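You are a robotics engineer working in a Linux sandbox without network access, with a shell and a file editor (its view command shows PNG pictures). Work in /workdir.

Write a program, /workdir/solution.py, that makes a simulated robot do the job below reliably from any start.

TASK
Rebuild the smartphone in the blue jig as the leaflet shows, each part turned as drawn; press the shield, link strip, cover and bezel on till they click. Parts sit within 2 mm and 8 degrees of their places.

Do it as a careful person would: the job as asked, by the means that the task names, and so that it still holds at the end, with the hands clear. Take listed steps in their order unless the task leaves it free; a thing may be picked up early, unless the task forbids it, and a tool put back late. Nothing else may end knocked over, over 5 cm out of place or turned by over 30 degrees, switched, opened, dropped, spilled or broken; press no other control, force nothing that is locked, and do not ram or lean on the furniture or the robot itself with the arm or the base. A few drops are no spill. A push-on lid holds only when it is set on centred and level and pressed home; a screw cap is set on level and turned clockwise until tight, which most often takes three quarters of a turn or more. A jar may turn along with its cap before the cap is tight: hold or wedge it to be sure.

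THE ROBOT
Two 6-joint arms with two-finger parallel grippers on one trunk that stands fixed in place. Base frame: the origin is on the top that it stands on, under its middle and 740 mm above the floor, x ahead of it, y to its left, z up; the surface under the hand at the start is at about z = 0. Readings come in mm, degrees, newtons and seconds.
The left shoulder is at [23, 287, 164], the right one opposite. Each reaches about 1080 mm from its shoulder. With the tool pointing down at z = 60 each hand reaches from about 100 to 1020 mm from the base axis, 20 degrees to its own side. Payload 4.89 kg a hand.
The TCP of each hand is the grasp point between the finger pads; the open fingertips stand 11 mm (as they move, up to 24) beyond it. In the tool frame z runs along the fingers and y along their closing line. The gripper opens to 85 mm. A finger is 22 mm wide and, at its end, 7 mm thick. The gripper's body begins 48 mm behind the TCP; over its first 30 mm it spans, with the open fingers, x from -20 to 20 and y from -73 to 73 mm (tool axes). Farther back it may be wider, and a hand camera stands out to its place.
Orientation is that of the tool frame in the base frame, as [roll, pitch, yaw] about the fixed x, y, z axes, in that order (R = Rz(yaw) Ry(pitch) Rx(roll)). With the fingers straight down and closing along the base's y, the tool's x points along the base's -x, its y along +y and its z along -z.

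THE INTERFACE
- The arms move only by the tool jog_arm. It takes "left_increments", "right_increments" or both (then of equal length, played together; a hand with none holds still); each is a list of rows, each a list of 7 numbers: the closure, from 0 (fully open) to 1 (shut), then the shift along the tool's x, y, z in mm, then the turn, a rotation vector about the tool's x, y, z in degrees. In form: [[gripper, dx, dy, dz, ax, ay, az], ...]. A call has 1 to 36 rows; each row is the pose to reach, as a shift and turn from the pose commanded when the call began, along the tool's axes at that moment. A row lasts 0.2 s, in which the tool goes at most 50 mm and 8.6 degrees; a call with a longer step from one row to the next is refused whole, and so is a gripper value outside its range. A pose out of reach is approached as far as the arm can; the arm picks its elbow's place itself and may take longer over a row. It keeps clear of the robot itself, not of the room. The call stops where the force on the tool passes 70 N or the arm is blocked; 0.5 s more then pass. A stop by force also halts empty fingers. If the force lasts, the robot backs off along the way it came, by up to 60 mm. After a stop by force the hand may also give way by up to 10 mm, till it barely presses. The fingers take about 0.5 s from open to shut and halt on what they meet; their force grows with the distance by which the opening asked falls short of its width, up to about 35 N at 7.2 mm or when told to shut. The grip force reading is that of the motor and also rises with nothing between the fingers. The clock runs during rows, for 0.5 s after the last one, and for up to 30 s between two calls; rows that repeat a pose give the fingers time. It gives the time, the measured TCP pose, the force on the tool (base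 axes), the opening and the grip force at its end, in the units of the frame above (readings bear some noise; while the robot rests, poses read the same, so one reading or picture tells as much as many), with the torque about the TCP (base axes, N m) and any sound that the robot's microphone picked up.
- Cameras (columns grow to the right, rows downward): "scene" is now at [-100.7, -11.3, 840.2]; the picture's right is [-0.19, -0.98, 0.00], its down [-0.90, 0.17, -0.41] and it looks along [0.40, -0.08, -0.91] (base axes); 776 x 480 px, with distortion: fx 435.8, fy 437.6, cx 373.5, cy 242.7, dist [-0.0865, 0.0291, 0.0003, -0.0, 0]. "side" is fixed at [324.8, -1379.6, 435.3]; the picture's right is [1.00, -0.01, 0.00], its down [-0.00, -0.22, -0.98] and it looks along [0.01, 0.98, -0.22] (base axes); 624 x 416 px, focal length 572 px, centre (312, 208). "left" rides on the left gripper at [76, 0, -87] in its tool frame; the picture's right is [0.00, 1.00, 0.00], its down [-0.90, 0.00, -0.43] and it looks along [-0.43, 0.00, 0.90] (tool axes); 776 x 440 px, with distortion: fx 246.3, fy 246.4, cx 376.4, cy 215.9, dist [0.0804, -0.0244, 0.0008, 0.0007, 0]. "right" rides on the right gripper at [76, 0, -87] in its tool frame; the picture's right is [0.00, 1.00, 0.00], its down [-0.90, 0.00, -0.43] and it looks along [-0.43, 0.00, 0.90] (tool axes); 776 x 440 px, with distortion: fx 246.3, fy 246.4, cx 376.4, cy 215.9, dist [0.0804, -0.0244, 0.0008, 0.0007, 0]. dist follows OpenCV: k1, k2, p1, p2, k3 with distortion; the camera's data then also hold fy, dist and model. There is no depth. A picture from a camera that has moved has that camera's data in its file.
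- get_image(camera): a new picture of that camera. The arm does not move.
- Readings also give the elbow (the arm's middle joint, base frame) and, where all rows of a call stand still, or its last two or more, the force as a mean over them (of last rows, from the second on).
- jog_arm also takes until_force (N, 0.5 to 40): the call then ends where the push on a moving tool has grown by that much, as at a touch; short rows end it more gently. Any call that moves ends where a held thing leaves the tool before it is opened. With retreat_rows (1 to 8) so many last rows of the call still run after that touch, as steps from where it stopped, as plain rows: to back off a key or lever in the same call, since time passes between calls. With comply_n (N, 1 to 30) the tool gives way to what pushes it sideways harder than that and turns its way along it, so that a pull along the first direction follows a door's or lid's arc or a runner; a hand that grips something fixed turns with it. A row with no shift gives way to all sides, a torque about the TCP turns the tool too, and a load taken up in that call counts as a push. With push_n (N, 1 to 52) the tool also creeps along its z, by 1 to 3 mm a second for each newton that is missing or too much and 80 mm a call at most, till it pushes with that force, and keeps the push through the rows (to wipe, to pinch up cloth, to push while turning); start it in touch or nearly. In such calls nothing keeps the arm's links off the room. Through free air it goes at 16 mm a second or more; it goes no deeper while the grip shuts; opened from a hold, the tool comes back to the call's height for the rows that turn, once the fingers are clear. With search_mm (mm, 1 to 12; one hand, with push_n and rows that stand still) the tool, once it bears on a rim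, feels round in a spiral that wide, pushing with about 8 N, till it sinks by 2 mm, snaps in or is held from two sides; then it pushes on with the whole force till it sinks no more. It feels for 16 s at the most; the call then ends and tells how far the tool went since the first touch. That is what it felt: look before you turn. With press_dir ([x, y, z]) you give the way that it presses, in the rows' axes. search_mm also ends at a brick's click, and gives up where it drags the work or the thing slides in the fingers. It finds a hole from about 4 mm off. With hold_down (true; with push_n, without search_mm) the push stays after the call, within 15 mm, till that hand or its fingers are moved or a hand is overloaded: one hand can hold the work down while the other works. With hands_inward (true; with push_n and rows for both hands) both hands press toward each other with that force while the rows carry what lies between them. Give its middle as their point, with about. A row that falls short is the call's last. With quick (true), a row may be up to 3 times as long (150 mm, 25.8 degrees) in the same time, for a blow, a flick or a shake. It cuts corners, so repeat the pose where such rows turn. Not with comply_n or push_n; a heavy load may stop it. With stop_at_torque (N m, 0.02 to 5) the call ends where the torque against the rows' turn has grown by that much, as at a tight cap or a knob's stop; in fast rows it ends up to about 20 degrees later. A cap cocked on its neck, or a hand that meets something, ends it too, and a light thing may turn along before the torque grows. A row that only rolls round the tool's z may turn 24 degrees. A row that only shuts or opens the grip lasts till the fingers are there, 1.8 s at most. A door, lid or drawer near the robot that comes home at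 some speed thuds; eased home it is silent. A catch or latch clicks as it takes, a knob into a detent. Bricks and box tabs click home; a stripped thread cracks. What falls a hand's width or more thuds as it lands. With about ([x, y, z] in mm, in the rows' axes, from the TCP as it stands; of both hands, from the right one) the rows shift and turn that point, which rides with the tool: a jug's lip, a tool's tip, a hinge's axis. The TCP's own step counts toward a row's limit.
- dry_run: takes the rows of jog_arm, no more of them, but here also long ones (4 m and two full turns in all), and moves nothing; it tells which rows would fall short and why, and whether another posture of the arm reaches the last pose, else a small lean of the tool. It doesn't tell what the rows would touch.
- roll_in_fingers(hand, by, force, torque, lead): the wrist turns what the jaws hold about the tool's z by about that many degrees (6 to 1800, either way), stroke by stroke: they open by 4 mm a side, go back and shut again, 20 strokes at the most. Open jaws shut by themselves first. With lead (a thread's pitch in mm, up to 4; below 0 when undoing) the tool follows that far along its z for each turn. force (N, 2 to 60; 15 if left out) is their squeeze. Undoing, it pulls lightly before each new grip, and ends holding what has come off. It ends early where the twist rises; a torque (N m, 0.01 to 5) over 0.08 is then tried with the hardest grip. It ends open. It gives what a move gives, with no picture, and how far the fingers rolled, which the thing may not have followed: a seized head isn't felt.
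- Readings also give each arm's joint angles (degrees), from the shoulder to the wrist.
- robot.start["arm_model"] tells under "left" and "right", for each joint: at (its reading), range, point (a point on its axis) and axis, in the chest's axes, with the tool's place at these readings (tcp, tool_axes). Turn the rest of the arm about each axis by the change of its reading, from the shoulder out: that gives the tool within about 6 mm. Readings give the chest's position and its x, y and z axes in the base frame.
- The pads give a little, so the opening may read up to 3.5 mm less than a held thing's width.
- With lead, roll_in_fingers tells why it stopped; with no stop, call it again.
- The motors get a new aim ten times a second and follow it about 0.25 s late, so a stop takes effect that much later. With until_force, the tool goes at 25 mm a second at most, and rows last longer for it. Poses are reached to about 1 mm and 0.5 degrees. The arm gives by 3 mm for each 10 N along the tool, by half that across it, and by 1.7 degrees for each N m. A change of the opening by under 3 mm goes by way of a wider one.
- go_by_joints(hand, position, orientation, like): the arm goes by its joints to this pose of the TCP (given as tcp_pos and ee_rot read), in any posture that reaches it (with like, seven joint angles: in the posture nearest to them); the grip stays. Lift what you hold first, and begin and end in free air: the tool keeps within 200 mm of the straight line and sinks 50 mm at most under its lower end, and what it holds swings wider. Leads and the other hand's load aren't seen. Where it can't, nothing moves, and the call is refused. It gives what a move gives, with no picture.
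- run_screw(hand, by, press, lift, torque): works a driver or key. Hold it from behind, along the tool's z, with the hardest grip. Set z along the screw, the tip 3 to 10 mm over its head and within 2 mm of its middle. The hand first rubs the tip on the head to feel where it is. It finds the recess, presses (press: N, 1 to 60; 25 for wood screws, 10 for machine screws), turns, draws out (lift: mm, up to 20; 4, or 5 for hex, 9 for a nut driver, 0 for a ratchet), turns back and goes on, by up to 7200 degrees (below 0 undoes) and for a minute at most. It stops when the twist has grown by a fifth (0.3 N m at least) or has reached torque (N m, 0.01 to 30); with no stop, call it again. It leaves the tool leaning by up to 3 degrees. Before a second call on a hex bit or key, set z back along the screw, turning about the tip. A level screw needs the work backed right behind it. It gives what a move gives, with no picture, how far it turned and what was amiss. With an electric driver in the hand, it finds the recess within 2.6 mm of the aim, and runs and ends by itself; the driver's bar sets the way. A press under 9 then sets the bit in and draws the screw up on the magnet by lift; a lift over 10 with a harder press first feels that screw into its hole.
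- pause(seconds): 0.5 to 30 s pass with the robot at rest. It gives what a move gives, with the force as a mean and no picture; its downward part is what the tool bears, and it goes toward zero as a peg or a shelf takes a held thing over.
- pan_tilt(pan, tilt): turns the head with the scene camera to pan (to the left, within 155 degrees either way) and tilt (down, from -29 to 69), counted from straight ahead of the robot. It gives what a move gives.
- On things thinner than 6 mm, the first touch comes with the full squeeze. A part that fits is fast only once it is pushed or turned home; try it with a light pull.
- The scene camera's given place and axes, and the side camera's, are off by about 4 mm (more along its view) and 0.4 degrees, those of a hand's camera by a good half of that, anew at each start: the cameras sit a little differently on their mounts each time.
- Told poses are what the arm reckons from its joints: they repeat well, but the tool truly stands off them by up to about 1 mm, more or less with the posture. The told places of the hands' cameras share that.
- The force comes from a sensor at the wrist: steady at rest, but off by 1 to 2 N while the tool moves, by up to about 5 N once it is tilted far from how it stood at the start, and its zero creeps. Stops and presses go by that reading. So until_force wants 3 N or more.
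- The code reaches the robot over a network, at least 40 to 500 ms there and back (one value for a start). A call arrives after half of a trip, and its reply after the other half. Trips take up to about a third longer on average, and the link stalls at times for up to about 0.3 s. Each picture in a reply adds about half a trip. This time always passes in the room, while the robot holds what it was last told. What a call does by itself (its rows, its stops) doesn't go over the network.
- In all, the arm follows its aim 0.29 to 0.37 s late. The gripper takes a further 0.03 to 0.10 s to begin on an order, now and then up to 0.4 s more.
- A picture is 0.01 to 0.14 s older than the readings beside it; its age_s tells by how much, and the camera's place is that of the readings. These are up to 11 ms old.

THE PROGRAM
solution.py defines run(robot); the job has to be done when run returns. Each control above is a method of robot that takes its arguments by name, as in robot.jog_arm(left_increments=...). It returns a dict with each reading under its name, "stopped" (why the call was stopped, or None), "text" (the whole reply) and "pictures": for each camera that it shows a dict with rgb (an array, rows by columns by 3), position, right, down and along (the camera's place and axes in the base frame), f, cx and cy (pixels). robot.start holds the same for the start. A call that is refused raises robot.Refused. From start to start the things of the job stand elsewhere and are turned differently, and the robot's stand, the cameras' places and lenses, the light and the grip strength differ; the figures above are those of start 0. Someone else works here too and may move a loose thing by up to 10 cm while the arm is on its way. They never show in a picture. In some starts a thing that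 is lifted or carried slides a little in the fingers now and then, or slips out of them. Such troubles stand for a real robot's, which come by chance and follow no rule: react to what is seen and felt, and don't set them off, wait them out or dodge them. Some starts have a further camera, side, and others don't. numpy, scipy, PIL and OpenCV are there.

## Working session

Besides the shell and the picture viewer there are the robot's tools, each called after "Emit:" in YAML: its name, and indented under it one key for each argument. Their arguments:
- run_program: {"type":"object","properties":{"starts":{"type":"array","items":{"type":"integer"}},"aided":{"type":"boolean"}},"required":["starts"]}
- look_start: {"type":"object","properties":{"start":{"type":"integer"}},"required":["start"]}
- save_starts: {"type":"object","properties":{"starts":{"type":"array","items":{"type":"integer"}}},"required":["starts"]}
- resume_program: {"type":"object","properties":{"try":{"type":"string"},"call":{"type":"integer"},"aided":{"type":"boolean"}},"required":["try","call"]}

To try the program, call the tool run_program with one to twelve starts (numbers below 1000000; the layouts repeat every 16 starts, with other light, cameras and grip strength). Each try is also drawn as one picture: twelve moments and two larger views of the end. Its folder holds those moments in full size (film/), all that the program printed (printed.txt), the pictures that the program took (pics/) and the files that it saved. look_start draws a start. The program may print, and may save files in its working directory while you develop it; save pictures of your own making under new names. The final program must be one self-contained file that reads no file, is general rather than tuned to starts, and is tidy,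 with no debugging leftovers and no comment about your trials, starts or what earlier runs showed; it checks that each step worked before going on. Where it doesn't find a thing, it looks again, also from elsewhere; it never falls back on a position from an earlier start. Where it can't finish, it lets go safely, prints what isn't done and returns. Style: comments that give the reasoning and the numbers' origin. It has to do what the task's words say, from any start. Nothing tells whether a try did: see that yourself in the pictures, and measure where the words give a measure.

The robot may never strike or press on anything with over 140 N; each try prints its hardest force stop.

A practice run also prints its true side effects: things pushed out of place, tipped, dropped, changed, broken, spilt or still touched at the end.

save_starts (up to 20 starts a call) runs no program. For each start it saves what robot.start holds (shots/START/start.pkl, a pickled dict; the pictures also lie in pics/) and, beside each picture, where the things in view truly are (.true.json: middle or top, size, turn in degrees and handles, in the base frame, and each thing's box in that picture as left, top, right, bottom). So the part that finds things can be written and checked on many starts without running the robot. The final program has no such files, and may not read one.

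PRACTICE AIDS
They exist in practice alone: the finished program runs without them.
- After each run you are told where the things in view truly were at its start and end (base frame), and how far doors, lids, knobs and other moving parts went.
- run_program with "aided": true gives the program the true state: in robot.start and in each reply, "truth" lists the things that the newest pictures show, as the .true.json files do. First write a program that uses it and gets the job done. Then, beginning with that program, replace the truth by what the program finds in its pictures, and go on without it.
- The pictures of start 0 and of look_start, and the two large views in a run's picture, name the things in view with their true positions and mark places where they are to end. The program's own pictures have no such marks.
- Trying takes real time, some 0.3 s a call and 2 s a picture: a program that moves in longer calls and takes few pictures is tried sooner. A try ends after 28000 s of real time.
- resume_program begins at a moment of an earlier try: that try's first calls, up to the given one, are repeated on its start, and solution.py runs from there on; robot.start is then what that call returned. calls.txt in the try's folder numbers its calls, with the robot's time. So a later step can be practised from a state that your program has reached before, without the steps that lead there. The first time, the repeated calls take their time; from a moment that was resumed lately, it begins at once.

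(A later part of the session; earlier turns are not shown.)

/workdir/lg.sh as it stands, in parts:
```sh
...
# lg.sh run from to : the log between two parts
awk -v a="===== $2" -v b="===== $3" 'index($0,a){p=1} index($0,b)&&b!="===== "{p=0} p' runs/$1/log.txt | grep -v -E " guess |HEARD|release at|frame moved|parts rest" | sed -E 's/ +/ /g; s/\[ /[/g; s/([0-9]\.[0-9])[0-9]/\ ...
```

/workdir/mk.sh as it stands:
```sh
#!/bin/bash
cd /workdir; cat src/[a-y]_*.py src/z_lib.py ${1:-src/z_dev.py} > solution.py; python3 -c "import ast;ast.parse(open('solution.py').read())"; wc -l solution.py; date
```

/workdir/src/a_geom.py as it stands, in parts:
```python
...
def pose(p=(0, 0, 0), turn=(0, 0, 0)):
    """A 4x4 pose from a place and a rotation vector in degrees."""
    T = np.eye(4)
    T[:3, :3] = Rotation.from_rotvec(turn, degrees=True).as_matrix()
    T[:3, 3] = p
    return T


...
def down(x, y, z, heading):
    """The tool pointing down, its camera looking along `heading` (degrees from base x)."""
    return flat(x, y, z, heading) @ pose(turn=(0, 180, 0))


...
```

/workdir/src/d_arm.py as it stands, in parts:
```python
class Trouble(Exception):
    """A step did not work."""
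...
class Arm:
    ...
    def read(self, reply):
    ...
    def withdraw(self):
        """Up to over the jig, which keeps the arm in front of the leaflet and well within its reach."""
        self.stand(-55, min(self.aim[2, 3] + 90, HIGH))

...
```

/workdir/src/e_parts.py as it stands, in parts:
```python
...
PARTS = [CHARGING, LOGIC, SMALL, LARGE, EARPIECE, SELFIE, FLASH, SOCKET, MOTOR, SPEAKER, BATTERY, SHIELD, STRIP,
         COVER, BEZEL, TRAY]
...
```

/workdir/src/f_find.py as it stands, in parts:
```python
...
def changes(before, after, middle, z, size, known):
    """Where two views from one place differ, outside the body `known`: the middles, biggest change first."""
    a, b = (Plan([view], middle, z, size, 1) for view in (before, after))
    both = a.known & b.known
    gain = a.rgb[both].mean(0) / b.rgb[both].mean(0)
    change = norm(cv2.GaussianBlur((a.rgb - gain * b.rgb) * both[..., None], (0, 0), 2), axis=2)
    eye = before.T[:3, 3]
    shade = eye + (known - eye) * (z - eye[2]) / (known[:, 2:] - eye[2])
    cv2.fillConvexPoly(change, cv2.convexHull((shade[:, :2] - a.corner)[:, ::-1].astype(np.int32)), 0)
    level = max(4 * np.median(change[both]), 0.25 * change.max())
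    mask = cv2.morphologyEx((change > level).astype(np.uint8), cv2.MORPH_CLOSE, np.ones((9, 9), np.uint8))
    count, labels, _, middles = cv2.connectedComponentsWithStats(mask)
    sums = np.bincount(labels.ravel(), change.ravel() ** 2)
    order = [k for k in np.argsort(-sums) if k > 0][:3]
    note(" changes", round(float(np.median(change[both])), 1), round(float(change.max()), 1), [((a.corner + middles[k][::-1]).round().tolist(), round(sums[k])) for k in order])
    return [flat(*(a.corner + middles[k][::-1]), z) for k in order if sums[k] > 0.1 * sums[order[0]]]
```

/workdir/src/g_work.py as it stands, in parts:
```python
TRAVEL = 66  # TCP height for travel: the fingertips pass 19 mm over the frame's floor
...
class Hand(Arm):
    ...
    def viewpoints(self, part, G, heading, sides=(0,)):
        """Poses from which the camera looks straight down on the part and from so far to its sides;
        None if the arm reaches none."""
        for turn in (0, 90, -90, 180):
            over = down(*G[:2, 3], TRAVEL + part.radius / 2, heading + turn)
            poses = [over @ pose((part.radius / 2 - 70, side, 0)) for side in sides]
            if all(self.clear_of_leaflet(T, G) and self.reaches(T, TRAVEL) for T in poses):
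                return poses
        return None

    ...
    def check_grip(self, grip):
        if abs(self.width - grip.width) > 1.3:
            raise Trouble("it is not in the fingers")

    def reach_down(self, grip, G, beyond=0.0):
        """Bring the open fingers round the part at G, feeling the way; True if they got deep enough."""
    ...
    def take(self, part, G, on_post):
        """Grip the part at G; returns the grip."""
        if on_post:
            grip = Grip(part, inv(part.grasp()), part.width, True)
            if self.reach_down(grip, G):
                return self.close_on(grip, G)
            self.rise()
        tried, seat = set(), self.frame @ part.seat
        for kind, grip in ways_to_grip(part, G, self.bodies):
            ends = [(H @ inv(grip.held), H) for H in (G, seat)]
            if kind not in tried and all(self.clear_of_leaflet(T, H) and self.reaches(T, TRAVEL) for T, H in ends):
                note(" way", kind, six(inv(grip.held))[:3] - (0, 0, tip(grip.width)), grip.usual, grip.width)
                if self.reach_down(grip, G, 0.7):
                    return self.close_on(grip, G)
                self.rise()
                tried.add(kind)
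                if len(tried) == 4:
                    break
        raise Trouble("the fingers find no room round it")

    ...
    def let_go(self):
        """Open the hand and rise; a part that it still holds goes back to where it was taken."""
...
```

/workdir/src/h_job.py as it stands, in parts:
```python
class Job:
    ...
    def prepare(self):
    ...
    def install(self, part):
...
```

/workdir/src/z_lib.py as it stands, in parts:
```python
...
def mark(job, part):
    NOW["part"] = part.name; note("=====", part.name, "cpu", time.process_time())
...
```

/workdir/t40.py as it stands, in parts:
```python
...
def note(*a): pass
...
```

```bash
cd /workdir && sed -n '246,460p' runs/028_start104/log.txt | grep -v -E "HEARD|release at|frame moved| spot |NUDGED" | sed -E 's/ +/ /g; s/\[ /[/g; s/([0-9]\.[0-9])[0-9]/\1/g; s/\.0([],])/\1/g' | cut -c1-130 | awk '!/ lies /||!seen[$1>1050&&$1<1365]++'
```

```text
1039 ===== loudspeaker cpu 78.9
1039 guess loudspeaker [124.3 -285.6 -67.3]
1049 loudspeaker at [124.3 -286.2 12.9 -64.6] rough 12.4 0.4 ([124, -286, 15], -65, 'tilt', 0)
1054 grip 11.5 11.7 [0.1 0.4 0.3] off [-0.2 -0.0 0]
1057 DROPPED row 6 of 16 [174.4 -170.0 47.7 ] frame [140.1 -102.4 24.9 ]
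1057 TROUBLE dropped
1066 changes 1.1 133.1 [([159, -209], 2781173), ([132, -280], 558941)]
1066 guess loudspeaker [158.5 -209.0 -64.6]
1075 truly ([157, -211, 7], -72, 'tilt', 0)
1075 loudspeaker found at [157.4 -210.7 5.3 -3.3 -2.5 107.9] tilt 3.6
1075 way (0, 0) [-0. 0. 0.] True 11.7
1085 grip 11.5 11.7 [0. 0.3 0.5] off [-0.3 -0.1 -0.3]
1089 in hand [-0.0 0.6] [0.0 -0.3] 11.5 ([235, -31, 34], -90, 'tilt', 0) [234.8 -30.8 31.9 -90. ]
1102 lies [0.1 -0.0 3.4 0.8 -3.5 0.1] rise [2.4 2.6 4.2 4.4] ([235, -31, 29], -90, 'tilt', 0)
1117 MOVED vibration motor [234, -27, 25] -93.0 -> [234, -24, 25] -93.0 0
1134 MOVED vibration motor [234, -24, 25] -93.0 -> [234, -20, 26] -93.0 10
1202 TROUBLE it does not sit in its place
1208 changes 1.1 150.3 [([238, -20], 3249653), ([167, -205], 105200), ([155, -191], 3341)]
1208 guess loudspeaker [238.4 -20.3 -72]
1216 truly ([235, -27, 29], -93, 'tilt', 15)
1216 loudspeaker found at [235.2 -25.9 27.1 9.1 -12.4 86.7] tilt 13.9
1216 way (0, 0) [-0. 0. 0.8] True 11.7
1227 grip 11.5 11.7 [-0.9 0.7 0.4] off [0.0 -0.0 -0.5]
1230 in hand [-0.0 -0.2 ] [0.0 -0.1] 11.5 ([235, -31, 34], -90, 'tilt', 2) [235.1 -30.6 31.3 -89.9 ]
1262 MOVED vibration motor [234, -19, 26] -93.0 -> [235, -22, 25] -87.0 0
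1296 MOVED vibration motor [234, -23, 25] -87.0 -> [235, -26, 25] -87.0 0
1346 MOVED vibration motor [235, -24, 25] -86.0 -> [235, -27, 25] -86.0 0
1362 TROUBLE it does not sit in its place
1365 FAILED loudspeaker it could not be fitted
1365 ===== battery cpu 92.1
1365 guess battery [226.9 -141.4 -67.3]
1368 MOVED vibration motor [235, -27, 25] -86.0 -> [235, -24, 25] -87.0 0
1374 battery at [227.2 -142.0 12.9 -63.8] rough 14.7 0.1 ([227, -142, 15], -64, 'tilt', 0)
1379 grip 42.9 43 [0.2 0.4 0.4] off [0.0 0.3 -0]
1381 DROPPED row 5 of 10 [258.1 -47.9 61.5] frame [17.9 -19.2 38.7]
1381 TROUBLE dropped
1389 changes 1.9 158.9 [([248, -94], 10828020), ([240, -167], 209436), ([209, -122], 53647)]
1389 guess battery [248.2 -93.8 -63.8]
1398 truly ([245, -89, 7], -75, 'tilt', 0)
1398 battery found at [287.4 -68.1 -0.3 5.6 -6.2 -165.6] tilt 5.7
1398 way (0, 5) [0. 28. 3] False 43
1409 TOUCHED -5.2 [0.7 1.3 1.3]
1411 way (0, 4) [0. 26. 3.6] False 43
1415 TOUCHED -5.5 [0.5 1. 0.7]
1417 TROUBLE the fingers find no room round it
1424 changes 1.0 25.5 [([285, -29], 372066), ([279, 57], 81129), ([251, 82], 39041)]
1424 guess battery [285.3 -29.0 -165.6]
1436 truly ([245, -89, 7], -75, 'tilt', 0)
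1436 battery found at [327.6 7.8 32.6 8.1 -10.0 6.6] tilt 12.9
1436 way (0, 0) [-0. -0. 0.7] True 43
1455 TROUBLE it is not in the fingers
1459 FAILED battery it could not be fitted
1459 ===== steel shield cpu 104.5
1459 guess steel shield [251.5 84.5 -66.6]
1470 steel shield at [252.3 83.9 12.2 -66.9] rough 14.6 0.4 ([252, 84, 14], -67, 'tilt', 0)
1475 grip 22.1 22 [0.1 0.4 0.1] off [0.2 0.3 0.1]
1478 DROPPED row 5 of 10 [292.3 -10.8 71.6] frame [-19.1 15.0 48.8]
1478 TROUBLE dropped
1486 changes 1.3 132.6 [([269, 43], 2293635), ([264, 79], 173281), ([186, 188], 33538)]
1486 guess steel shield [268.8 42.5 -66.9]
1498 truly ([271, 40, 1], 97, 'tilt', 180)
1498 steel shield found at [271.7 41.1 10.0 -30.0 2.4 98] tilt 26.5
1498 way (90, 1) [8.8 -0. -2.3] False 18.0
1511 TROUBLE it is not in the fingers
1518 changes 1.0 29.3 [([275, -24], 602293), ([180, 163], 46258), ([187, 106], 31449)]
1518 guess steel shield [275.0 -24.1 -83]
1530 truly ([271, 40, 1], 97, 'tilt', 180)
1530 steel shield found at [299.1 -10.4 22.1 2.0 11.4 89.7] tilt 10.4
1530 way (0, -3) [-0. -17.5 1] False 22
1543 TROUBLE it is not in the fingers
1547 FAILED steel shield it could not be fitted
1547 ===== link strip cpu 113.9
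1547 guess link strip [131.1 -151.4 -67.3]
1554 link strip at [131.0 -151.0 13.8 -67.6] rough 12.3 0.1 ([131, -151, 14], -68, 'tilt', 0)
1559 grip 8.0 8 [-0.3 0.5 -0.1] off [0.2 0.1 -0]
1562 DROPPED row 5 of 11 [216.1 -84.7 63.3 ] frame [54.7 -61.2 40.5 ]
1562 TROUBLE dropped
1570 changes 1.5 109.6 [([180, -90], 1753560), ([167, -138], 132114), ([104, -153], 91494)]
1570 guess link strip [180.4 -89.6 -67.6]
1578 truly ([185, -88, 9], 10, 'tilt', 90)
1578 NOT THERE it is not to be seen there
1578 guess link strip [131.0 -151.0 -67.6]
1595 NOT THERE it is not to be seen there
1603 truly ([185, -88, 9], 10, 'tilt', 90)
1603 link strip found at [184.5 -70.6 7.0 3.3 -40.1 0.8] tilt 40.3
1603 TROUBLE the fingers find no room round it
1616 changes 1.0 28.1 [([345, -34], 78882), ([304, -26], 25386), ([204, -81], 19250)]
1616 guess link strip [345.0 -34.0 -0.5]
1628 truly ([185, -88, 9], 10, 'tilt', 90)
1628 NOT THERE it is not to be seen there
1628 guess link strip [304.2 -26.0 -0.5]
1651 truly ([185, -88, 9], 10, 'tilt', 90)
1651 link strip found at [276.9 -102.4 34.7 2.2 -19. 1.1] tilt 19.1
1651 way (0, 0) [-0. -0. -0.8] True 8
1672 TROUBLE it is not in the fingers
1676 FAILED link strip it could not be fitted
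1676 ===== back cover cpu 145.1
1676 guess back cover [227.4 -242.6 -67.3]
1684 NOT THERE it is not on its post
1691 truly ([230, -243, 15], -68, 'tilt', 0)
1691 back cover found at [229.8 -242.1 11.9 1.7 -0.2 -67.5] tilt 1.6
1691 way (0, 0) [-0. -0. 0.] True 60
1702 grip 60.2 60 [0. 0.7 0. ] off [-0.1 -0.1 -0.9]
1703 DROPPED row 2 of 13 [235.4 -215.9 61.8 ] frame [185.9 -41.9 39. ]
1703 TROUBLE dropped
1712 changes 1.0 28.8 [([226, -18], 140763), ([300, -32], 68515), ([341, -13], 51539)]
1712 guess back cover [225.8 -17.5 -67.5]
1720 truly ([229, -242, 15], -68, 'tilt', 0)
1720 back cover found at [102.0 34.1 0.5 16.9 15.3 -7.4 ] tilt 22.8
1720 way (0, 7) [0. 43.1 -0.3] False 60
1733 TROUBLE it is not in the fingers
1740 changes 1.0 27.2 [([307, -38], 289123), ([369, 128], 10374), ([244, 8], 8233)]
1740 guess back cover [307.1 -37.7 -5.1]
1753 truly ([229, -242, 15], -68, 'tilt', 0)
1753 back cover found at [331.9 -46.5 -0.1 5.3 -2.0 -179.7] tilt 3.6
1753 way (0, 7) [0. 44. 1.5] False 60
1764 TOUCHED -3.3 [0.5 0.5 1.2]
1766 way (0, 8) [0. 46. 1.5] False 60
1773 TROUBLE it is not in the fingers
1776 FAILED back cover it could not be fitted
1776 ===== camera bezel cpu 159.8
1776 guess camera bezel [182.2 176.3 -66.6]
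1785 camera bezel at [180.4 175. 13.4 -66.8] rough 10.9 0.7 ([180, 175, 15], -67, 'tilt', 0)
1790 grip 29.4 30 [0.1 0.9 0.4] off [-0.4 -0.1 0.4]
1792 DROPPED row 2 of 14 [196.3 153.6 47.2 ] frame [-183.6 -80.9 24.4 ]
1792 TROUBLE dropped
1800 changes 1.0 24.9 [([268, -28], 293263), ([383, 294], 35282), ([363, 126], 31721)]
1800 guess camera bezel [268.1 -28.4 -66.8]
1813 truly ([180, 175, 15], -68, 'tilt', 0)
1813 camera bezel found at [271.7 -80.2 5.9 -4.1 -7.6 -166.6] tilt 5.9
1813 way (0, 3) [0. 18. 0.] False 30
1826 TROUBLE it is not in the fingers
1834 MOVED flat battery [245, -89, 7] -75.0 -> [248, -89, 7] -75.0 0
1834 changes 0.9 70.1 [([236, -92], 783853), ([270, -102], 47812), ([234, -36], 34226)]
1834 guess camera bezel [235.5 -91.8 -166.9]
1842 truly ([180, 175, 15], -68, 'tilt', 0)
1842 NOT THERE it is not to be seen there
1842 guess camera bezel [271.7 -80.2 -166.6]
1857 truly ([180, 175, 15], -68, 'tilt', 0)
1857 NOT THERE it is not to be seen there
1857 TROUBLE it is nowhere to be seen
1863 FAILED camera bezel it could not be fitted
1863 ===== SIM tray cpu 170.5
1863 guess SIM tray [186.7 106.3 -66.6]
1875 SIM tray at [185.8 106.4 13.3 -66.9] rough 12.5 0.6 ([186, 106, 14], -67, 'tilt', 0)
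1880 grip 16.3 16.4 [0.4 1. 0.4] off [0.1 0.1 0.1]
1882 DROPPED row 4 of 11 [240.1 73.6 71.8] frame [-103.6 -37.2 49]
1882 TROUBLE dropped
```

```bash
cd /workdir && python3 - <<'EOF'
import re
def sub(f,a,b):
    s=open(f).read(); assert s.count(a)==1,(f,a,s.count(a)); open(f,'w').write(s.replace(a,b))
sub('src/g_work.py','''        for turn in (0, 90, -90, 180):
            over = down(*G[:2, 3], TRAVEL + part.radius / 2, heading + turn)
            poses = [over @ pose((part.radius / 2 - 70, side, 0)) for side in sides]
''','''        for turn, scale in [(turn, scale) for scale in (1, 0.45) for turn in (0, 90, -90, 180)]:
            over = down(*G[:2, 3], TRAVEL + part.radius / 2, heading + turn)
            poses = [over @ pose((part.radius / 2 - 70, scale * side, 0)) for side in sides]
''')
sub('src/g_work.py','''            raise Trouble("it is not in the fingers")''','''            note("   WIDTH", self.width, grip.width)
            raise Trouble("it is not in the fingers")''')
sub('src/g_work.py','self.reach_down(grip, G, 0.7)','self.reach_down(grip, G, 1.5)')
sub('src/f_find.py','''    cv2.fillConvexPoly(change, cv2.convexHull((shade[:, :2] - a.corner)[:, ::-1].astype(np.int32)), 0)
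''','''    there = cv2.fillConvexPoly(np.zeros_like(change), cv2.convexHull((shade[:, :2] - a.corner)[:, ::-1].astype(np.int32)), 1)
    gone = (change * there).max()
    note(" gone", gone)
    if gone < 25 and (both * there).sum() > 0.5 * there.sum():
        return []
    change *= 1 - there
''')
sub('src/f_find.py','''if sums[k] > 0.1 * sums[order[0]]]''','''if sums[k] > 0.1 * sums[order[0]] and change[labels == k].max() > 36]''')
EOF
cat > src/z_dev.py <<'EOF'


def run(robot):
    global ATTEMPTS
    ATTEMPTS = 4
    job = Job(robot)
    job.prepare()
    for part in PARTS:
        mark(job, part)
        try:
            job.install(part)
        except Trouble as t:
            note("FAILED", part.name, t); print("FAILED", part.name)
        except Exception:
            import traceback; note("CRASH", traceback.format_exc()); job.hand.aim = job.hand.T.copy(); job.hand.let_go()
    job.hand.let_go(); job.hand.withdraw()
EOF
./mk.sh; rm -rf runs/00* runs/01*/pics; du -sh runs; ls runs | head -30
```

```text
1330 solution.py
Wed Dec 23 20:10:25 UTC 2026
3.0G	runs
010_start0
011_start0
012_start0
013_start0
013_start16
013_start32
013_start48
014_start0
014_start16
014_start32
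014_start48
015_start0
016_start0
016_start32
017_start0
017_start16
017_start32
017_start48
018_start0
019_start0
020_start0
021_start100
021_start101
021_start102
021_start103
021_start104
021_start105
021_start106
021_start107
022_start100
```

Emit:
run_program:
  starts: [200,201,202,203,204,205,206,207,208,209,210,211]
  aided: true

```text
start 200: the program ran to its end; ended at 1062 s after 731 calls; force stops 0; side effects: none; picture: runs/030_start200/film.png
truly, at the start (base frame, mm): large camera middle [326.0, 237.0, 16.0], turned -62.0 degrees; small camera middle [256.0, 207.0, 16.0], turned -67.0 degrees; selfie camera middle [287.0, 160.0, 15.0], turned -62.0 degrees; flash module middle [309.0, 108.0, 15.0], turned -71.0 degrees; earpiece middle [370.0, 134.0, 15.0], turned -66.0 degrees; loudspeaker middle [124.0, -286.0, 15.0], turned -65.0 degrees; headphone socket middle [123.0, -209.0, 15.0], turned -71.0 degrees; flat battery middle [227.0, -142.0, 15.0], turned -64.0 degrees; charging board middle [62.0, -240.0, 15.0], turned -67.0 degrees; logic board middle [348.0, 186.0, 15.0], turned -63.0 degrees; sim tray middle [186.0, 106.0, 14.0], turned -67.0 degrees; steel shield middle [252.0, 84.0, 14.0], turned -67.0 degrees; link strip middle [131.0, -151.0, 14.0], turned -68.0 degrees; back cover middle [230.0, -243.0, 15.0], turned -68.0 degrees; camera bezel middle [180.0, 175.0, 15.0], turned -67.0 degrees; yellow phone middle [459.0, 345.0, 31.0], turned -90.0 degrees
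truly, at the end (base frame, mm): large camera middle [332.0, -11.0, 26.0], turned -91.0 degrees; small camera middle [316.0, -11.0, 26.0], turned -91.0 degrees; selfie camera middle [334.0, -26.0, 25.0], turned -90.0 degrees; flash module middle [321.0, -26.0, 25.0], turned -90.0 degrees; earpiece middle [335.0, -45.0, 25.0], turned -90.0 degrees; loudspeaker middle [234.0, -31.0, 25.0], turned -90.0 degrees; headphone socket middle [221.0, -9.0, 25.0], turned -90.0 degrees; flat battery middle [265.0, -25.0, 25.0], turned -90.0 degrees; charging board middle [62.0, -240.0, 15.0], turned -67.0 degrees; logic board middle [308.0, -40.0, 25.0], turned -90.0 degrees; sim tray middle [299.0, -10.0, 24.0], turned -90.0 degrees; steel shield middle [302.0, -35.0, 27.0], turned -90.0 degrees; link strip middle [258.0, -52.0, 27.0], turned -91.0 degrees; back cover middle [277.0, -30.0, 28.0], turned -90.0 degrees; camera bezel middle [324.0, -18.0, 31.0], turned -90.0 degrees; smartphone frame middle [277.0, -30.0, 23.0], turned -90.0 degrees
flash: it does not sit in its place
flash: the fingers find no room round it
flash: the fingers find no room round it
flash: the fingers find no room round it
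FAILED flash

start 201: the program ran to its end; ended at 882 s after 708 calls; force stops 0; side effects: none; picture: runs/030_start201/film.png
truly, at the start (base frame, mm): large camera middle [391.0, 175.0, 16.0], turned -87.0 degrees; small camera middle [315.0, 176.0, 16.0], turned -91.0 degrees; selfie camera middle [324.0, 120.0, 15.0], turned -86.0 degrees; flash module middle [322.0, 64.0, 15.0], turned -95.0 degrees; earpiece middle [388.0, 63.0, 15.0], turned -90.0 degrees; loudspeaker middle [93.0, -248.0, 15.0], turned -102.0 degrees; headphone socket middle [138.0, -186.0, 15.0], turned -108.0 degrees; flat battery middle [262.0, -195.0, 15.0], turned -101.0 degrees; charging board middle [71.0, -174.0, 15.0], turned -104.0 degrees; logic board middle [390.0, 119.0, 15.0], turned -87.0 degrees; sim tray middle [209.0, 113.0, 14.0], turned -91.0 degrees; steel shield middle [261.0, 65.0, 14.0], turned -91.0 degrees; link strip middle [180.0, -145.0, 14.0], turned -105.0 degrees; back cover middle [203.0, -277.0, 15.0], turned -105.0 degrees; camera bezel middle [233.0, 178.0, 15.0], turned -91.0 degrees; yellow phone middle [459.0, 345.0, 31.0], turned -90.0 degrees
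truly, at the end (base frame, mm): large camera middle [332.0, -11.0, 26.0], turned -89.0 degrees; small camera middle [316.0, -11.0, 26.0], turned -90.0 degrees; selfie camera middle [334.0, -26.0, 25.0], turned -87.0 degrees; flash module middle [321.0, -26.0, 25.0], turned -90.0 degrees; earpiece middle [335.0, -45.0, 25.0], turned -89.0 degrees; loudspeaker middle [234.0, -31.0, 25.0], turned -89.0 degrees; flat battery middle [265.0, -25.0, 25.0], turned -90.0 degrees; charging board middle [220.0, -37.0, 25.0], turned -90.0 degrees; logic board middle [308.0, -40.0, 25.0], turned -90.0 degrees; sim tray middle [299.0, -10.0, 24.0], turned -90.0 degrees; steel shield middle [301.0, -35.0, 27.0], turned -90.0 degrees; link strip middle [258.0, -52.0, 27.0], turned -90.0 degrees; back cover middle [277.0, -30.0, 28.0], turned -90.0 degrees; camera bezel middle [324.0, -17.0, 31.0], turned -90.0 degrees; smartphone frame middle [277.0, -30.0, 23.0], turned -90.0 degrees; smartphone leaflet middle [565.0, -55.0, 133.0], turned -92.0 degrees
SIM tray: its red cap is not at the frame's wall
SIM tray: the fingers find no room round it
SIM tray: the fingers find no room round it
SIM tray: the fingers find no room round it
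FAILED SIM tray

start 202: the program ran to its end; ended at 791 s after 528 calls; force stops 0; side effects: none; picture: runs/030_start202/film.png
truly, at the start (base frame, mm): large camera middle [336.0, 206.0, 16.0], turned -82.0 degrees; small camera middle [260.0, 201.0, 16.0], turned -86.0 degrees; selfie camera middle [274.0, 146.0, 15.0], turned -81.0 degrees; flash module middle [278.0, 90.0, 15.0], turned -90.0 degrees; earpiece middle [344.0, 95.0, 15.0], turned -85.0 degrees; vibration motor middle [355.0, -225.0, 15.0], turned -95.0 degrees; loudspeaker middle [269.0, -293.0, 15.0], turned -90.0 degrees; headphone socket middle [301.0, -222.0, 15.0], turned -97.0 degrees; flat battery middle [424.0, -207.0, 15.0], turned -90.0 degrees; charging board middle [232.0, -224.0, 15.0], turned -93.0 degrees; logic board middle [340.0, 151.0, 15.0], turned -82.0 degrees; sim tray middle [161.0, 129.0, 14.0], turned -86.0 degrees; steel shield middle [216.0, 86.0, 14.0], turned -86.0 degrees; link strip middle [334.0, -174.0, 14.0], turned -93.0 degrees; back cover middle [382.0, -299.0, 15.0], turned -93.0 degrees; camera bezel middle [178.0, 195.0, 15.0], turned -86.0 degrees
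truly, at the end (base frame, mm): large camera middle [336.0, 206.0, 16.0], turned -82.0 degrees; small camera middle [260.0, 201.0, 16.0], turned -86.0 degrees; selfie camera middle [384.0, -26.0, 25.0], turned -89.0 degrees; flash module middle [371.0, -26.0, 25.0], turned -90.0 degrees; earpiece middle [384.0, -45.0, 25.0], turned -90.0 degrees; loudspeaker middle [284.0, -32.0, 25.0], turned -90.0 degrees; flat battery middle [315.0, -25.0, 25.0], turned -90.0 degrees; charging board middle [270.0, -37.0, 25.0], turned -91.0 degrees; logic board middle [358.0, -40.0, 25.0], turned -90.0 degrees; sim tray middle [349.0, -10.0, 24.0], turned -90.0 degrees; steel shield middle [351.0, -35.0, 27.0], turned -90.0 degrees; link strip middle [308.0, -52.0, 27.0], turned -90.0 degrees; back cover middle [327.0, -30.0, 28.0], turned -90.0 degrees; camera bezel middle [178.0, 195.0, 15.0], turned -86.0 degrees; smartphone frame middle [327.0, -30.0, 23.0], turned -90.0 degrees; parts rest middle [252.0, 144.0, 7.0], turned -86.0 degrees

start 203: the program ran to its end; ended at 743 s after 581 calls; force stops 0; side effects: none; picture: runs/030_start203/film.png
truly, at the start (base frame, mm): large camera middle [353.0, 223.0, 16.0], turned -93.0 degrees; small camera middle [278.0, 233.0, 16.0], turned -97.0 degrees; selfie camera middle [280.0, 176.0, 15.0], turned -93.0 degrees; flash module middle [273.0, 121.0, 15.0], turned -102.0 degrees; earpiece middle [339.0, 112.0, 15.0], turned -96.0 degrees; vibration motor middle [255.0, -203.0, 15.0], turned -92.0 degrees; loudspeaker middle [171.0, -273.0, 15.0], turned -88.0 degrees; headphone socket middle [201.0, -201.0, 15.0], turned -94.0 degrees; flat battery middle [323.0, -182.0, 15.0], turned -87.0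 degrees; charging board middle [132.0, -206.0, 15.0], turned -91.0 degrees; logic board middle [346.0, 168.0, 15.0], turned -93.0 degrees; sim tray middle [166.0, 182.0, 14.0], turned -97.0 degrees; steel shield middle [212.0, 129.0, 14.0], turned -97.0 degrees; link strip middle [232.0, -152.0, 14.0], turned -91.0 degrees; back cover middle [285.0, -275.0, 15.0], turned -91.0 degrees; camera bezel middle [196.0, 243.0, 15.0], turned -97.0 degrees
truly, at the end (base frame, mm): large camera middle [332.0, -11.0, 26.0], turned -90.0 degrees; small camera middle [316.0, -11.0, 26.0], turned -89.0 degrees; selfie camera middle [334.0, -26.0, 25.0], turned -90.0 degrees; flash module middle [322.0, -27.0, 25.0], turned -90.0 degrees; earpiece middle [335.0, -45.0, 25.0], turned -89.0 degrees; loudspeaker middle [234.0, -31.0, 25.0], turned -90.0 degrees; flat battery middle [265.0, -25.0, 25.0], turned -90.0 degrees; charging board middle [220.0, -37.0, 25.0], turned -90.0 degrees; logic board middle [308.0, -40.0, 25.0], turned -90.0 degrees; sim tray middle [299.0, -10.0, 24.0], turned -90.0 degrees; steel shield middle [301.0, -35.0, 27.0], turned -90.0 degrees; link strip middle [258.0, -52.0, 27.0], turned -90.0 degrees; back cover middle [277.0, -30.0, 28.0], turned -90.0 degrees; camera bezel middle [324.0, -18.0, 31.0], turned -90.0 degrees; smartphone frame middle [277.0, -30.0, 23.0], turned -90.0 degrees; smartphone leaflet middle [540.0, 21.0, 133.0], turned -99.0 degrees

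start 204: the program ran to its end; ended at 720 s after 547 calls; force stops 0; side effects: none; picture: runs/030_start204/film.png
truly, at the start (base frame, mm): large camera middle [376.0, 189.0, 16.0], turned -78.0 degrees; small camera middle [301.0, 180.0, 16.0], turned -83.0 degrees; selfie camera middle [318.0, 126.0, 15.0], turned -78.0 degrees; flash module middle [325.0, 70.0, 15.0], turned -87.0 degrees; earpiece middle [390.0, 78.0, 15.0], turned -82.0 degrees; vibration motor middle [285.0, -220.0, 15.0], turned -74.0 degrees; loudspeaker middle [229.0, -314.0, 15.0], turned -69.0 degrees; headphone socket middle [233.0, -237.0, 15.0], turned -76.0 degrees; flat battery middle [343.0, -178.0, 15.0], turned -69.0 degrees; charging board middle [170.0, -263.0, 15.0], turned -72.0 degrees; logic board middle [383.0, 134.0, 15.0], turned -79.0 degrees; sim tray middle [206.0, 102.0, 14.0], turned -83.0 degrees; steel shield middle [263.0, 62.0, 14.0], turned -83.0 degrees; link strip middle [247.0, -180.0, 14.0], turned -72.0 degrees; back cover middle [337.0, -279.0, 15.0], turned -72.0 degrees; camera bezel middle [220.0, 170.0, 15.0], turned -83.0 degrees
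truly, at the end (base frame, mm): large camera middle [332.0, -11.0, 26.0], turned -90.0 degrees; small camera middle [316.0, -11.0, 26.0], turned -89.0 degrees; selfie camera middle [334.0, -26.0, 25.0], turned -90.0 degrees; flash module middle [322.0, -26.0, 25.0], turned -90.0 degrees; earpiece middle [335.0, -45.0, 25.0], turned -89.0 degrees; loudspeaker middle [234.0, -31.0, 25.0], turned -90.0 degrees; headphone socket middle [221.0, -9.0, 25.0], turned -89.0 degrees; flat battery middle [266.0, -25.0, 25.0], turned -90.0 degrees; charging board middle [220.0, -37.0, 25.0], turned -89.0 degrees; logic board middle [309.0, -40.0, 25.0], turned -90.0 degrees; sim tray middle [299.0, -9.0, 24.0], turned -90.0 degrees; steel shield middle [302.0, -35.0, 27.0], turned -89.0 degrees; link strip middle [258.0, -52.0, 27.0], turned -90.0 degrees; back cover middle [277.0, -30.0, 28.0], turned -90.0 degrees; camera bezel middle [325.0, -17.0, 31.0], turned -90.0 degrees; smartphone frame middle [277.0, -30.0, 23.0], turned -90.0 degrees

start 205: the program ran to its end; ended at 2093 s after 1292 calls; force stops 5, the hardest at 91 N; side effects: none; picture: runs/030_start205/film.png
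truly, at the start (base frame, mm): large camera middle [335.0, 176.0, 16.0], turned -78.0 degrees; small camera middle [260.0, 165.0, 16.0], turned -82.0 degrees; flash module middle [285.0, 56.0, 15.0], turned -87.0 degrees; earpiece middle [350.0, 65.0, 15.0], turned -81.0 degrees; vibration motor middle [291.0, -204.0, 15.0], turned -93.0 degrees; loudspeaker middle [207.0, -274.0, 15.0], turned -88.0 degrees; headphone socket middle [237.0, -203.0, 15.0], turned -95.0 degrees; flat battery middle [359.0, -184.0, 15.0], turned -88.0 degrees; charging board middle [168.0, -207.0, 15.0], turned -91.0 degrees; logic board middle [343.0, 120.0, 15.0], turned -78.0 degrees; sim tray middle [165.0, 87.0, 14.0], turned -82.0 degrees; steel shield middle [223.0, 47.0, 14.0], turned -82.0 degrees; link strip middle [268.0, -154.0, 14.0], turned -91.0 degrees; back cover middle [321.0, -277.0, 15.0], turned -91.0 degrees; camera bezel middle [179.0, 154.0, 15.0], turned -82.0 degrees; smartphone leaflet middle [563.0, -139.0, 133.0], turned -73.0 degrees
truly, at the end (base frame, mm): large camera middle [382.0, -61.0, 26.0], turned -91.0 degrees; small camera middle [260.0, 165.0, 16.0], turned -82.0 degrees; flash module middle [371.0, -76.0, 25.0], turned -90.0 degrees; earpiece middle [385.0, -95.0, 25.0], turned -89.0 degrees; vibration motor middle [291.0, -204.0, 15.0], turned -92.0 degrees; loudspeaker middle [284.0, -81.0, 25.0], turned 90.0 degrees; headphone socket middle [237.0, -203.0, 15.0], turned -94.0 degrees; flat battery middle [315.0, -75.0, 25.0], turned -90.0 degrees; charging board middle [270.0, -86.0, 25.0], turned -90.0 degrees; logic board middle [358.0, -90.0, 25.0], turned -90.0 degrees; sim tray middle [349.0, -60.0, 24.0], turned -90.0 degrees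; steel shield middle [322.0, -39.0, 6.0], turned -98.0 degrees; link strip middle [268.0, -146.0, 6.0], turned 89.0 degrees; back cover middle [321.0, -277.0, 15.0], turned -91.0 degrees; camera bezel middle [372.0, -68.0, 30.0], turned -90.0 degrees; parts rest middle [255.0, 108.0, 7.0], turned -82.0 degrees
era: the left hand did not get to [ 575. -113.   71.]: None
small camera: the left hand did not get to [ 575. -113.   71.]: None
small camera: the left hand did not get to [ 575. -113.   71.]: None
FAILED small camera
headphone socket: the left hand did not get to [ 566. -221.   70.]: None
headphone socket: the left hand did not get to [ 566. -221.   70.]: None
headphone socket: the left hand did not get to [ 566. -221.   70.]: None
headphone socket: the left hand did not get to [ 566. -221.   70.]: None
FAILED headphone socket
vibration motor: the fingers find no room round it
vibration motor: the fingers find no room round it
vibration motor: the fingers find no room round it
vibration motor: it is not in the fingers
FAILED vibration motor
battery: the left hand did not get to [ 582. -104.   66.]: stopped in row 5 (left hand): the force on the tool passed its limit at 81 N (the readings are from after the stop); the commanded pose is now the measured one
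battery: the left hand did not get to [ 578. -138.   66.]: None
battery: it is not in the fingers
steel shield: the left hand did not get to [352. -85.  56.]: stopped in row 9 (left hand): the held thing left the tool; the commanded pose is now the measured one
steel shield: the fingers find no room round it
steel shield: the fingers find no room round it
steel shield: the fingers find no room round it
FAILED steel shield
link strip: it is not in the fingers
link strip: the fingers find no room round it
link strip: the fingers find no room round it
link strip: the fingers find no room round it
FAILED link strip
back cover: the left hand did not get to [ 615. -106.   66.]: stopped in row 16 (left hand): the force on the tool passed its limit at 91 N (the readings are from after the stop); the commanded pose is now the measured one
back cover: the left hand did not get to [ 615. -106.   66.]: stopped in row 16 (left hand): the force on the tool passed its limit at 91 N (the readings are from after the stop); the commanded pose is now the measured one
back cover: the left hand did not get to [ 615. -106.   66.]: stopped in row 16 (left hand): the force on the tool passed its limit at 91 N (the readings are from after the stop); the commanded pose is now the measured one
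back cover: the left hand did not get to [ 615. -106.   66.]: stopped in row 16 (left hand): the force on the tool passed its limit at 85 N (the readings are from after the stop); the commanded pose is now the measured one
FAILED back cover

start 206: the program ran to its end; ended at 734 s after 571 calls; force stops 0; side effects: none; picture: runs/030_start206/film.png
truly, at the start (base frame, mm): large camera middle [384.0, 166.0, 16.0], turned -91.0 degrees; small camera middle [309.0, 173.0, 16.0], turned -96.0 degrees; selfie camera middle [313.0, 117.0, 15.0], turned -91.0 degrees; flash module middle [307.0, 61.0, 15.0], turned -100.0 degrees; earpiece middle [373.0, 54.0, 15.0], turned -95.0 degrees; vibration motor middle [304.0, -209.0, 15.0], turned -99.0 degrees; loudspeaker middle [213.0, -269.0, 15.0], turned -95.0 degrees; headphone socket middle [251.0, -201.0, 15.0], turned -101.0 degrees; flat battery middle [375.0, -196.0, 15.0], turned -94.0 degrees; charging board middle [183.0, -198.0, 15.0], turned -97.0 degrees; logic board middle [379.0, 110.0, 15.0], turned -92.0 degrees; sim tray middle [199.0, 119.0, 14.0], turned -96.0 degrees; steel shield middle [246.0, 67.0, 14.0], turned -96.0 degrees; link strip middle [287.0, -156.0, 14.0], turned -98.0 degrees; back cover middle [326.0, -284.0, 15.0], turned -98.0 degrees; camera bezel middle [227.0, 182.0, 15.0], turned -96.0 degrees
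truly, at the end (base frame, mm): large camera middle [332.0, -11.0, 26.0], turned -90.0 degrees; small camera middle [316.0, -11.0, 26.0], turned -90.0 degrees; selfie camera middle [334.0, -26.0, 25.0], turned -90.0 degrees; flash module middle [321.0, -26.0, 25.0], turned -89.0 degrees; earpiece middle [334.0, -45.0, 25.0], turned -90.0 degrees; loudspeaker middle [234.0, -32.0, 25.0], turned -90.0 degrees; headphone socket middle [220.0, -9.0, 25.0], turned -90.0 degrees; flat battery middle [265.0, -25.0, 25.0], turned -90.0 degrees; charging board middle [220.0, -37.0, 25.0], turned -89.0 degrees; logic board middle [308.0, -40.0, 25.0], turned -89.0 degrees; sim tray middle [298.0, -10.0, 24.0], turned -90.0 degrees; steel shield middle [302.0, -35.0, 27.0], turned -90.0 degrees; link strip middle [258.0, -52.0, 27.0], turned -90.0 degrees; back cover middle [277.0, -30.0, 28.0], turned -90.0 degrees; camera bezel middle [324.0, -18.0, 31.0], turned -90.0 degrees; smartphone frame middle [277.0, -30.0, 23.0], turned -90.0 degrees

start 207: the program ran to its end; ended at 1036 s after 704 calls; force stops 0; side effects: none; picture: runs/030_start207/film.png
truly, at the start (base frame, mm): large camera middle [384.0, 200.0, 16.0], turned -101.0 degrees; small camera middle [310.0, 220.0, 16.0], turned -105.0 degrees; earpiece middle [354.0, 92.0, 15.0], turned -104.0 degrees; vibration motor middle [248.0, -196.0, 15.0], turned -84.0 degrees; loudspeaker middle [176.0, -278.0, 15.0], turned -79.0 degrees; headphone socket middle [194.0, -203.0, 15.0], turned -86.0 degrees; flat battery middle [312.0, -165.0, 15.0], turned -79.0 degrees; charging board middle [128.0, -218.0, 15.0], turned -82.0 degrees; logic board middle [369.0, 146.0, 15.0],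 turned -101.0 degrees; sim tray middle [193.0, 185.0, 14.0], turned -105.0 degrees; steel shield middle [231.0, 126.0, 14.0], turned -105.0 degrees; link strip middle [217.0, -150.0, 14.0], turned -82.0 degrees; back cover middle [289.0, -263.0, 15.0], turned -82.0 degrees; camera bezel middle [231.0, 242.0, 15.0], turned -105.0 degrees; smartphone leaflet middle [561.0, -33.0, 133.0], turned -91.0 degrees; yellow phone middle [459.0, 345.0, 31.0], turned -90.0 degrees
truly, at the end (base frame, mm): large camera middle [332.0, -12.0, 26.0], turned -90.0 degrees; earpiece middle [334.0, -45.0, 25.0], turned -90.0 degrees; vibration motor middle [235.0, -9.0, 25.0], turned -94.0 degrees; loudspeaker middle [234.0, -32.0, 25.0], turned -89.0 degrees; headphone socket middle [220.0, -9.0, 25.0], turned -90.0 degrees; flat battery middle [265.0, -25.0, 25.0], turned -90.0 degrees; charging board middle [220.0, -37.0, 25.0], turned -90.0 degrees; logic board middle [308.0, -41.0, 25.0], turned -90.0 degrees; sim tray middle [298.0, -10.0, 24.0], turned -90.0 degrees; steel shield middle [301.0, -35.0, 27.0], turned -90.0 degrees; link strip middle [258.0, -52.0, 27.0], turned -91.0 degrees; back cover middle [277.0, -30.0, 28.0], turned -90.0 degrees; camera bezel middle [324.0, -17.0, 31.0], turned -90.0 degrees; smartphone frame middle [277.0, -30.0, 23.0], turned -90.0 degrees; parts rest middle [284.0, 169.0, 7.0], turned -105.0 degrees; smartphone leaflet middle [561.0, -33.0, 133.0], turned -91.0 degrees
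headphone socket: it does not sit in its place
headphone socket: it is not in the fingers
headphone socket: it is not in the fingers
headphone socket: it is not in the fingers
FAILED headphone socket

start 208: the program crashed; ended at 9 s after 2 calls; force stops 1, the hardest at 70 N; side effects: none; picture: runs/030_start208/film.png
truly, at the start (base frame, mm): large camera middle [285.0, 204.0, 16.0], turned -56.0 degrees; small camera middle [219.0, 166.0, 16.0], turned -60.0 degrees; selfie camera middle [255.0, 123.0, 15.0], turned -56.0 degrees; flash module middle [283.0, 74.0, 15.0], turned -65.0 degrees; earpiece middle [341.0, 106.0, 15.0], turned -59.0 degrees; loudspeaker middle [231.0, -353.0, 15.0], turned -82.0 degrees; headphone socket middle [252.0, -278.0, 15.0], turned -88.0 degrees; flat battery middle [372.0, -245.0, 15.0], turned -81.0 degrees; charging board middle [185.0, -291.0, 15.0], turned -84.0 degrees; logic board middle [313.0, 155.0, 15.0], turned -56.0 degrees; sim tray middle [161.0, 58.0, 14.0], turned -60.0 degrees; steel shield middle [229.0, 43.0, 14.0], turned -60.0 degrees; link strip middle [277.0, -226.0, 14.0], turned -85.0 degrees; back cover middle [345.0, -342.0, 15.0], turned -85.0 degrees; camera bezel middle [148.0, 126.0, 15.0], turned -60.0 degrees; smartphone leaflet middle [589.0, -69.0, 133.0], turned -100.0 degrees
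truly, at the end (base frame, mm): large camera middle [285.0, 204.0, 16.0], turned -56.0 degrees; small camera middle [219.0, 166.0, 16.0], turned -60.0 degrees; selfie camera middle [255.0, 123.0, 15.0], turned -56.0 degrees; flash module middle [283.0, 74.0, 15.0], turned -65.0 degrees; earpiece middle [341.0, 106.0, 15.0], turned -59.0 degrees; loudspeaker middle [231.0, -353.0, 15.0], turned -82.0 degrees; headphone socket middle [252.0, -278.0, 15.0], turned -88.0 degrees; flat battery middle [372.0, -245.0, 15.0], turned -81.0 degrees; charging board middle [185.0, -291.0, 15.0], turned -84.0 degrees; logic board middle [313.0, 155.0, 15.0], turned -56.0 degrees; sim tray middle [161.0, 58.0, 14.0], turned -60.0 degrees; steel shield middle [229.0, 43.0, 14.0], turned -60.0 degrees; link strip middle [277.0, -226.0, 14.0], turned -85.0 degrees; back cover middle [345.0, -342.0, 15.0], turned -85.0 degrees; camera bezel middle [148.0, 126.0, 15.0], turned -60.0 degrees; silicone pad middle [462.0, -575.0, 16.0], turned 0.0 degrees
Traceback (most recent call last):
  File "solution.py", line 1321, in run
    job.prepare()
    ~~~~~~~~~~~^^
  File "solution.py", line 1122, in prepare
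    hand.park()
    ~~~~~~~~~^^
  File "solution.py", line 426, in park
    self.stand(150, HIGH)
    ~~~~~~~~~~^^^^^^^^^^^
  File "solution.py", line 419, in stand
    self.go(down(*self.round_base(420, bearing), HIGH, bearing), over)
    ~~~~~~~^^^^^^^^^^^^^^^^^^^^^^^^^^^^^^^^^^^^^^^^^^^^^^^^^^^^^^^^^^^
  File "solution.py", line 340, in go
    self.follow(self.route(T, over))
    ~~~~~~~~~~~^^^^^^^^^^^^^^^^^^^^^
  File "solution.py", line 350, in follow
    raise Trouble(f"the {self.side} hand did not get to {T[:3, 3].round()}: {stopped}")
<run_path>.Trouble: the left hand did not get to [-304.  630.  430.]: stopped in row 36 (left hand): the force on the tool passed its limit at 70 N (the readings are from after the stop); the commanded pose is now the measured one

start 209: the program ran to its end; ended at 731 s after 561 calls; force stops 0; side effects: none; picture: runs/030_start209/film.png
truly, at the start (base frame, mm): large camera middle [373.0, 182.0, 16.0], turned -89.0 degrees; small camera middle [297.0, 186.0, 16.0], turned -93.0 degrees; selfie camera middle [304.0, 130.0, 15.0], turned -88.0 degrees; flash module middle [301.0, 74.0, 15.0], turned -97.0 degrees; earpiece middle [366.0, 70.0, 15.0], turned -92.0 degrees; loudspeaker middle [201.0, -271.0, 15.0], turned -110.0 degrees; headphone socket middle [255.0, -216.0, 15.0], turned -116.0 degrees; flat battery middle [376.0, -243.0, 15.0], turned -109.0 degrees; charging board middle [190.0, -195.0, 15.0], turned -113.0 degrees; logic board middle [369.0, 126.0, 15.0], turned -89.0 degrees; sim tray middle [189.0, 127.0, 14.0], turned -93.0 degrees; steel shield middle [239.0, 77.0, 14.0], turned -93.0 degrees; link strip middle [302.0, -182.0, 14.0], turned -113.0 degrees; back cover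 middle [306.0, -316.0, 15.0], turned -113.0 degrees; camera bezel middle [215.0, 191.0, 15.0], turned -93.0 degrees; smartphone leaflet middle [572.0, -22.0, 133.0], turned -91.0 degrees
truly, at the end (base frame, mm): large camera middle [333.0, -11.0, 26.0], turned -90.0 degrees; small camera middle [317.0, -11.0, 26.0], turned -90.0 degrees; selfie camera middle [335.0, -26.0, 25.0], turned -90.0 degrees; flash module middle [322.0, -26.0, 25.0], turned -90.0 degrees; earpiece middle [335.0, -45.0, 25.0], turned -90.0 degrees; loudspeaker middle [234.0, -32.0, 25.0], turned -90.0 degrees; headphone socket middle [221.0, -9.0, 25.0], turned -90.0 degrees; flat battery middle [266.0, -25.0, 25.0], turned -90.0 degrees; charging board middle [220.0, -37.0, 25.0], turned -90.0 degrees; logic board middle [309.0, -40.0, 25.0], turned -90.0 degrees; sim tray middle [299.0, -10.0, 24.0], turned -90.0 degrees; steel shield middle [302.0, -35.0, 27.0], turned -90.0 degrees; link strip middle [259.0, -52.0, 27.0], turned -89.0 degrees; back cover middle [277.0, -30.0, 28.0], turned -90.0 degrees; camera bezel middle [325.0, -18.0, 31.0], turned -90.0 degrees; smartphone frame middle [277.0, -30.0, 23.0], turned -90.0 degrees

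start 210: the program ran to its end; ended at 749 s after 585 calls; force stops 0; side effects: none; picture: runs/030_start210/film.png
truly, at the start (base frame, mm): large camera middle [287.0, 188.0, 16.0], turned -86.0 degrees; small camera middle [211.0, 188.0, 16.0], turned -90.0 degrees; selfie camera middle [221.0, 132.0, 15.0], turned -85.0 degrees; flash module middle [221.0, 76.0, 15.0], turned -94.0 degrees; earpiece middle [287.0, 76.0, 15.0], turned -89.0 degrees; loudspeaker middle [144.0, -293.0, 15.0], turned -74.0 degrees; headphone socket middle [155.0, -217.0, 15.0], turned -81.0 degrees; flat battery middle [269.0, -169.0, 15.0], turned -74.0 degrees; charging board middle [90.0, -238.0, 15.0], turned -77.0 degrees; logic board middle [287.0, 132.0, 15.0], turned -86.0 degrees; sim tray middle [107.0, 123.0, 14.0], turned -90.0 degrees; steel shield middle [159.0, 76.0, 14.0], turned -90.0 degrees; link strip middle [173.0, -162.0, 14.0], turned -77.0 degrees; back cover middle [255.0, -268.0, 15.0], turned -77.0 degrees; camera bezel middle [129.0, 188.0, 15.0], turned -90.0 degrees; smartphone leaflet middle [506.0, -52.0, 133.0], turned -89.0 degrees
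truly, at the end (base frame, mm): large camera middle [333.0, -11.0, 26.0], turned -89.0 degrees; small camera middle [317.0, -11.0, 26.0], turned -90.0 degrees; selfie camera middle [335.0, -26.0, 25.0], turned -90.0 degrees; flash module middle [321.0, -26.0, 25.0], turned -90.0 degrees; earpiece middle [335.0, -45.0, 25.0], turned -89.0 degrees; loudspeaker middle [235.0, -31.0, 25.0], turned -90.0 degrees; headphone socket middle [221.0, -9.0, 25.0], turned -90.0 degrees; flat battery middle [266.0, -25.0, 25.0], turned -90.0 degrees; charging board middle [221.0, -37.0, 25.0], turned -90.0 degrees; logic board middle [309.0, -40.0, 25.0], turned -90.0 degrees; sim tray middle [299.0, -10.0, 24.0], turned -90.0 degrees; steel shield middle [302.0, -35.0, 27.0], turned -90.0 degrees; link strip middle [259.0, -52.0, 27.0], turned -90.0 degrees; back cover middle [277.0, -30.0, 28.0], turned -90.0 degrees; camera bezel middle [325.0, -18.0, 31.0], turned -90.0 degrees; smartphone leaflet middle [506.0, -52.0, 133.0], turned -89.0 degrees

start 211: the program ran to its end; ended at 774 s after 597 calls; force stops 0; side effects: none; picture: runs/030_start211/film.png
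truly, at the start (base frame, mm): large camera middle [346.0, 138.0, 16.0], turned -99.0 degrees; small camera middle [272.0, 156.0, 16.0], turned -103.0 degrees; selfie camera middle [269.0, 99.0, 15.0], turned -98.0 degrees; flash module middle [256.0, 44.0, 15.0], turned -107.0 degrees; earpiece middle [320.0, 29.0, 15.0], turned -102.0 degrees; vibration motor middle [299.0, -267.0, 15.0], turned -99.0 degrees; loudspeaker middle [208.0, -327.0, 15.0], turned -95.0 degrees; headphone socket middle [246.0, -259.0, 15.0], turned -101.0 degrees; flat battery middle [370.0, -254.0, 15.0], turned -94.0 degrees; charging board middle [178.0, -256.0, 15.0], turned -97.0 degrees; logic board middle [333.0, 84.0, 15.0], turned -99.0 degrees; sim tray middle [156.0, 115.0, 14.0], turned -103.0 degrees; steel shield middle [196.0, 58.0, 14.0], turned -103.0 degrees; link strip middle [282.0, -214.0, 14.0], turned -98.0 degrees; back cover middle [321.0, -343.0, 15.0], turned -98.0 degrees; camera bezel middle [192.0, 174.0, 15.0], turned -103.0 degrees
truly, at the end (base frame, mm): vibration motor middle [284.0, -59.0, 25.0], turned -92.0 degrees; loudspeaker middle [283.0, -82.0, 25.0], turned -90.0 degrees; headphone socket middle [271.0, -59.0, 25.0], turned -90.0 degrees; flat battery middle [315.0, -75.0, 25.0], turned -90.0 degrees; charging board middle [270.0, -87.0, 25.0], turned -90.0 degrees; logic board middle [359.0, -90.0, 25.0], turned -90.0 degrees; sim tray middle [349.0, -59.0, 24.0], turned -90.0 degrees; steel shield middle [352.0, -85.0, 27.0], turned -90.0 degrees; link strip middle [308.0, -102.0, 27.0], turned -90.0 degrees; back cover middle [327.0, -80.0, 28.0], turned -90.0 degrees; camera bezel middle [374.0, -68.0, 31.0], turned -90.0 degrees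; parts rest middle [247.0, 104.0, 7.0], turned -103.0 degrees; smartphone frame middle [327.0, -80.0, 23.0], turned -90.0 degrees
```

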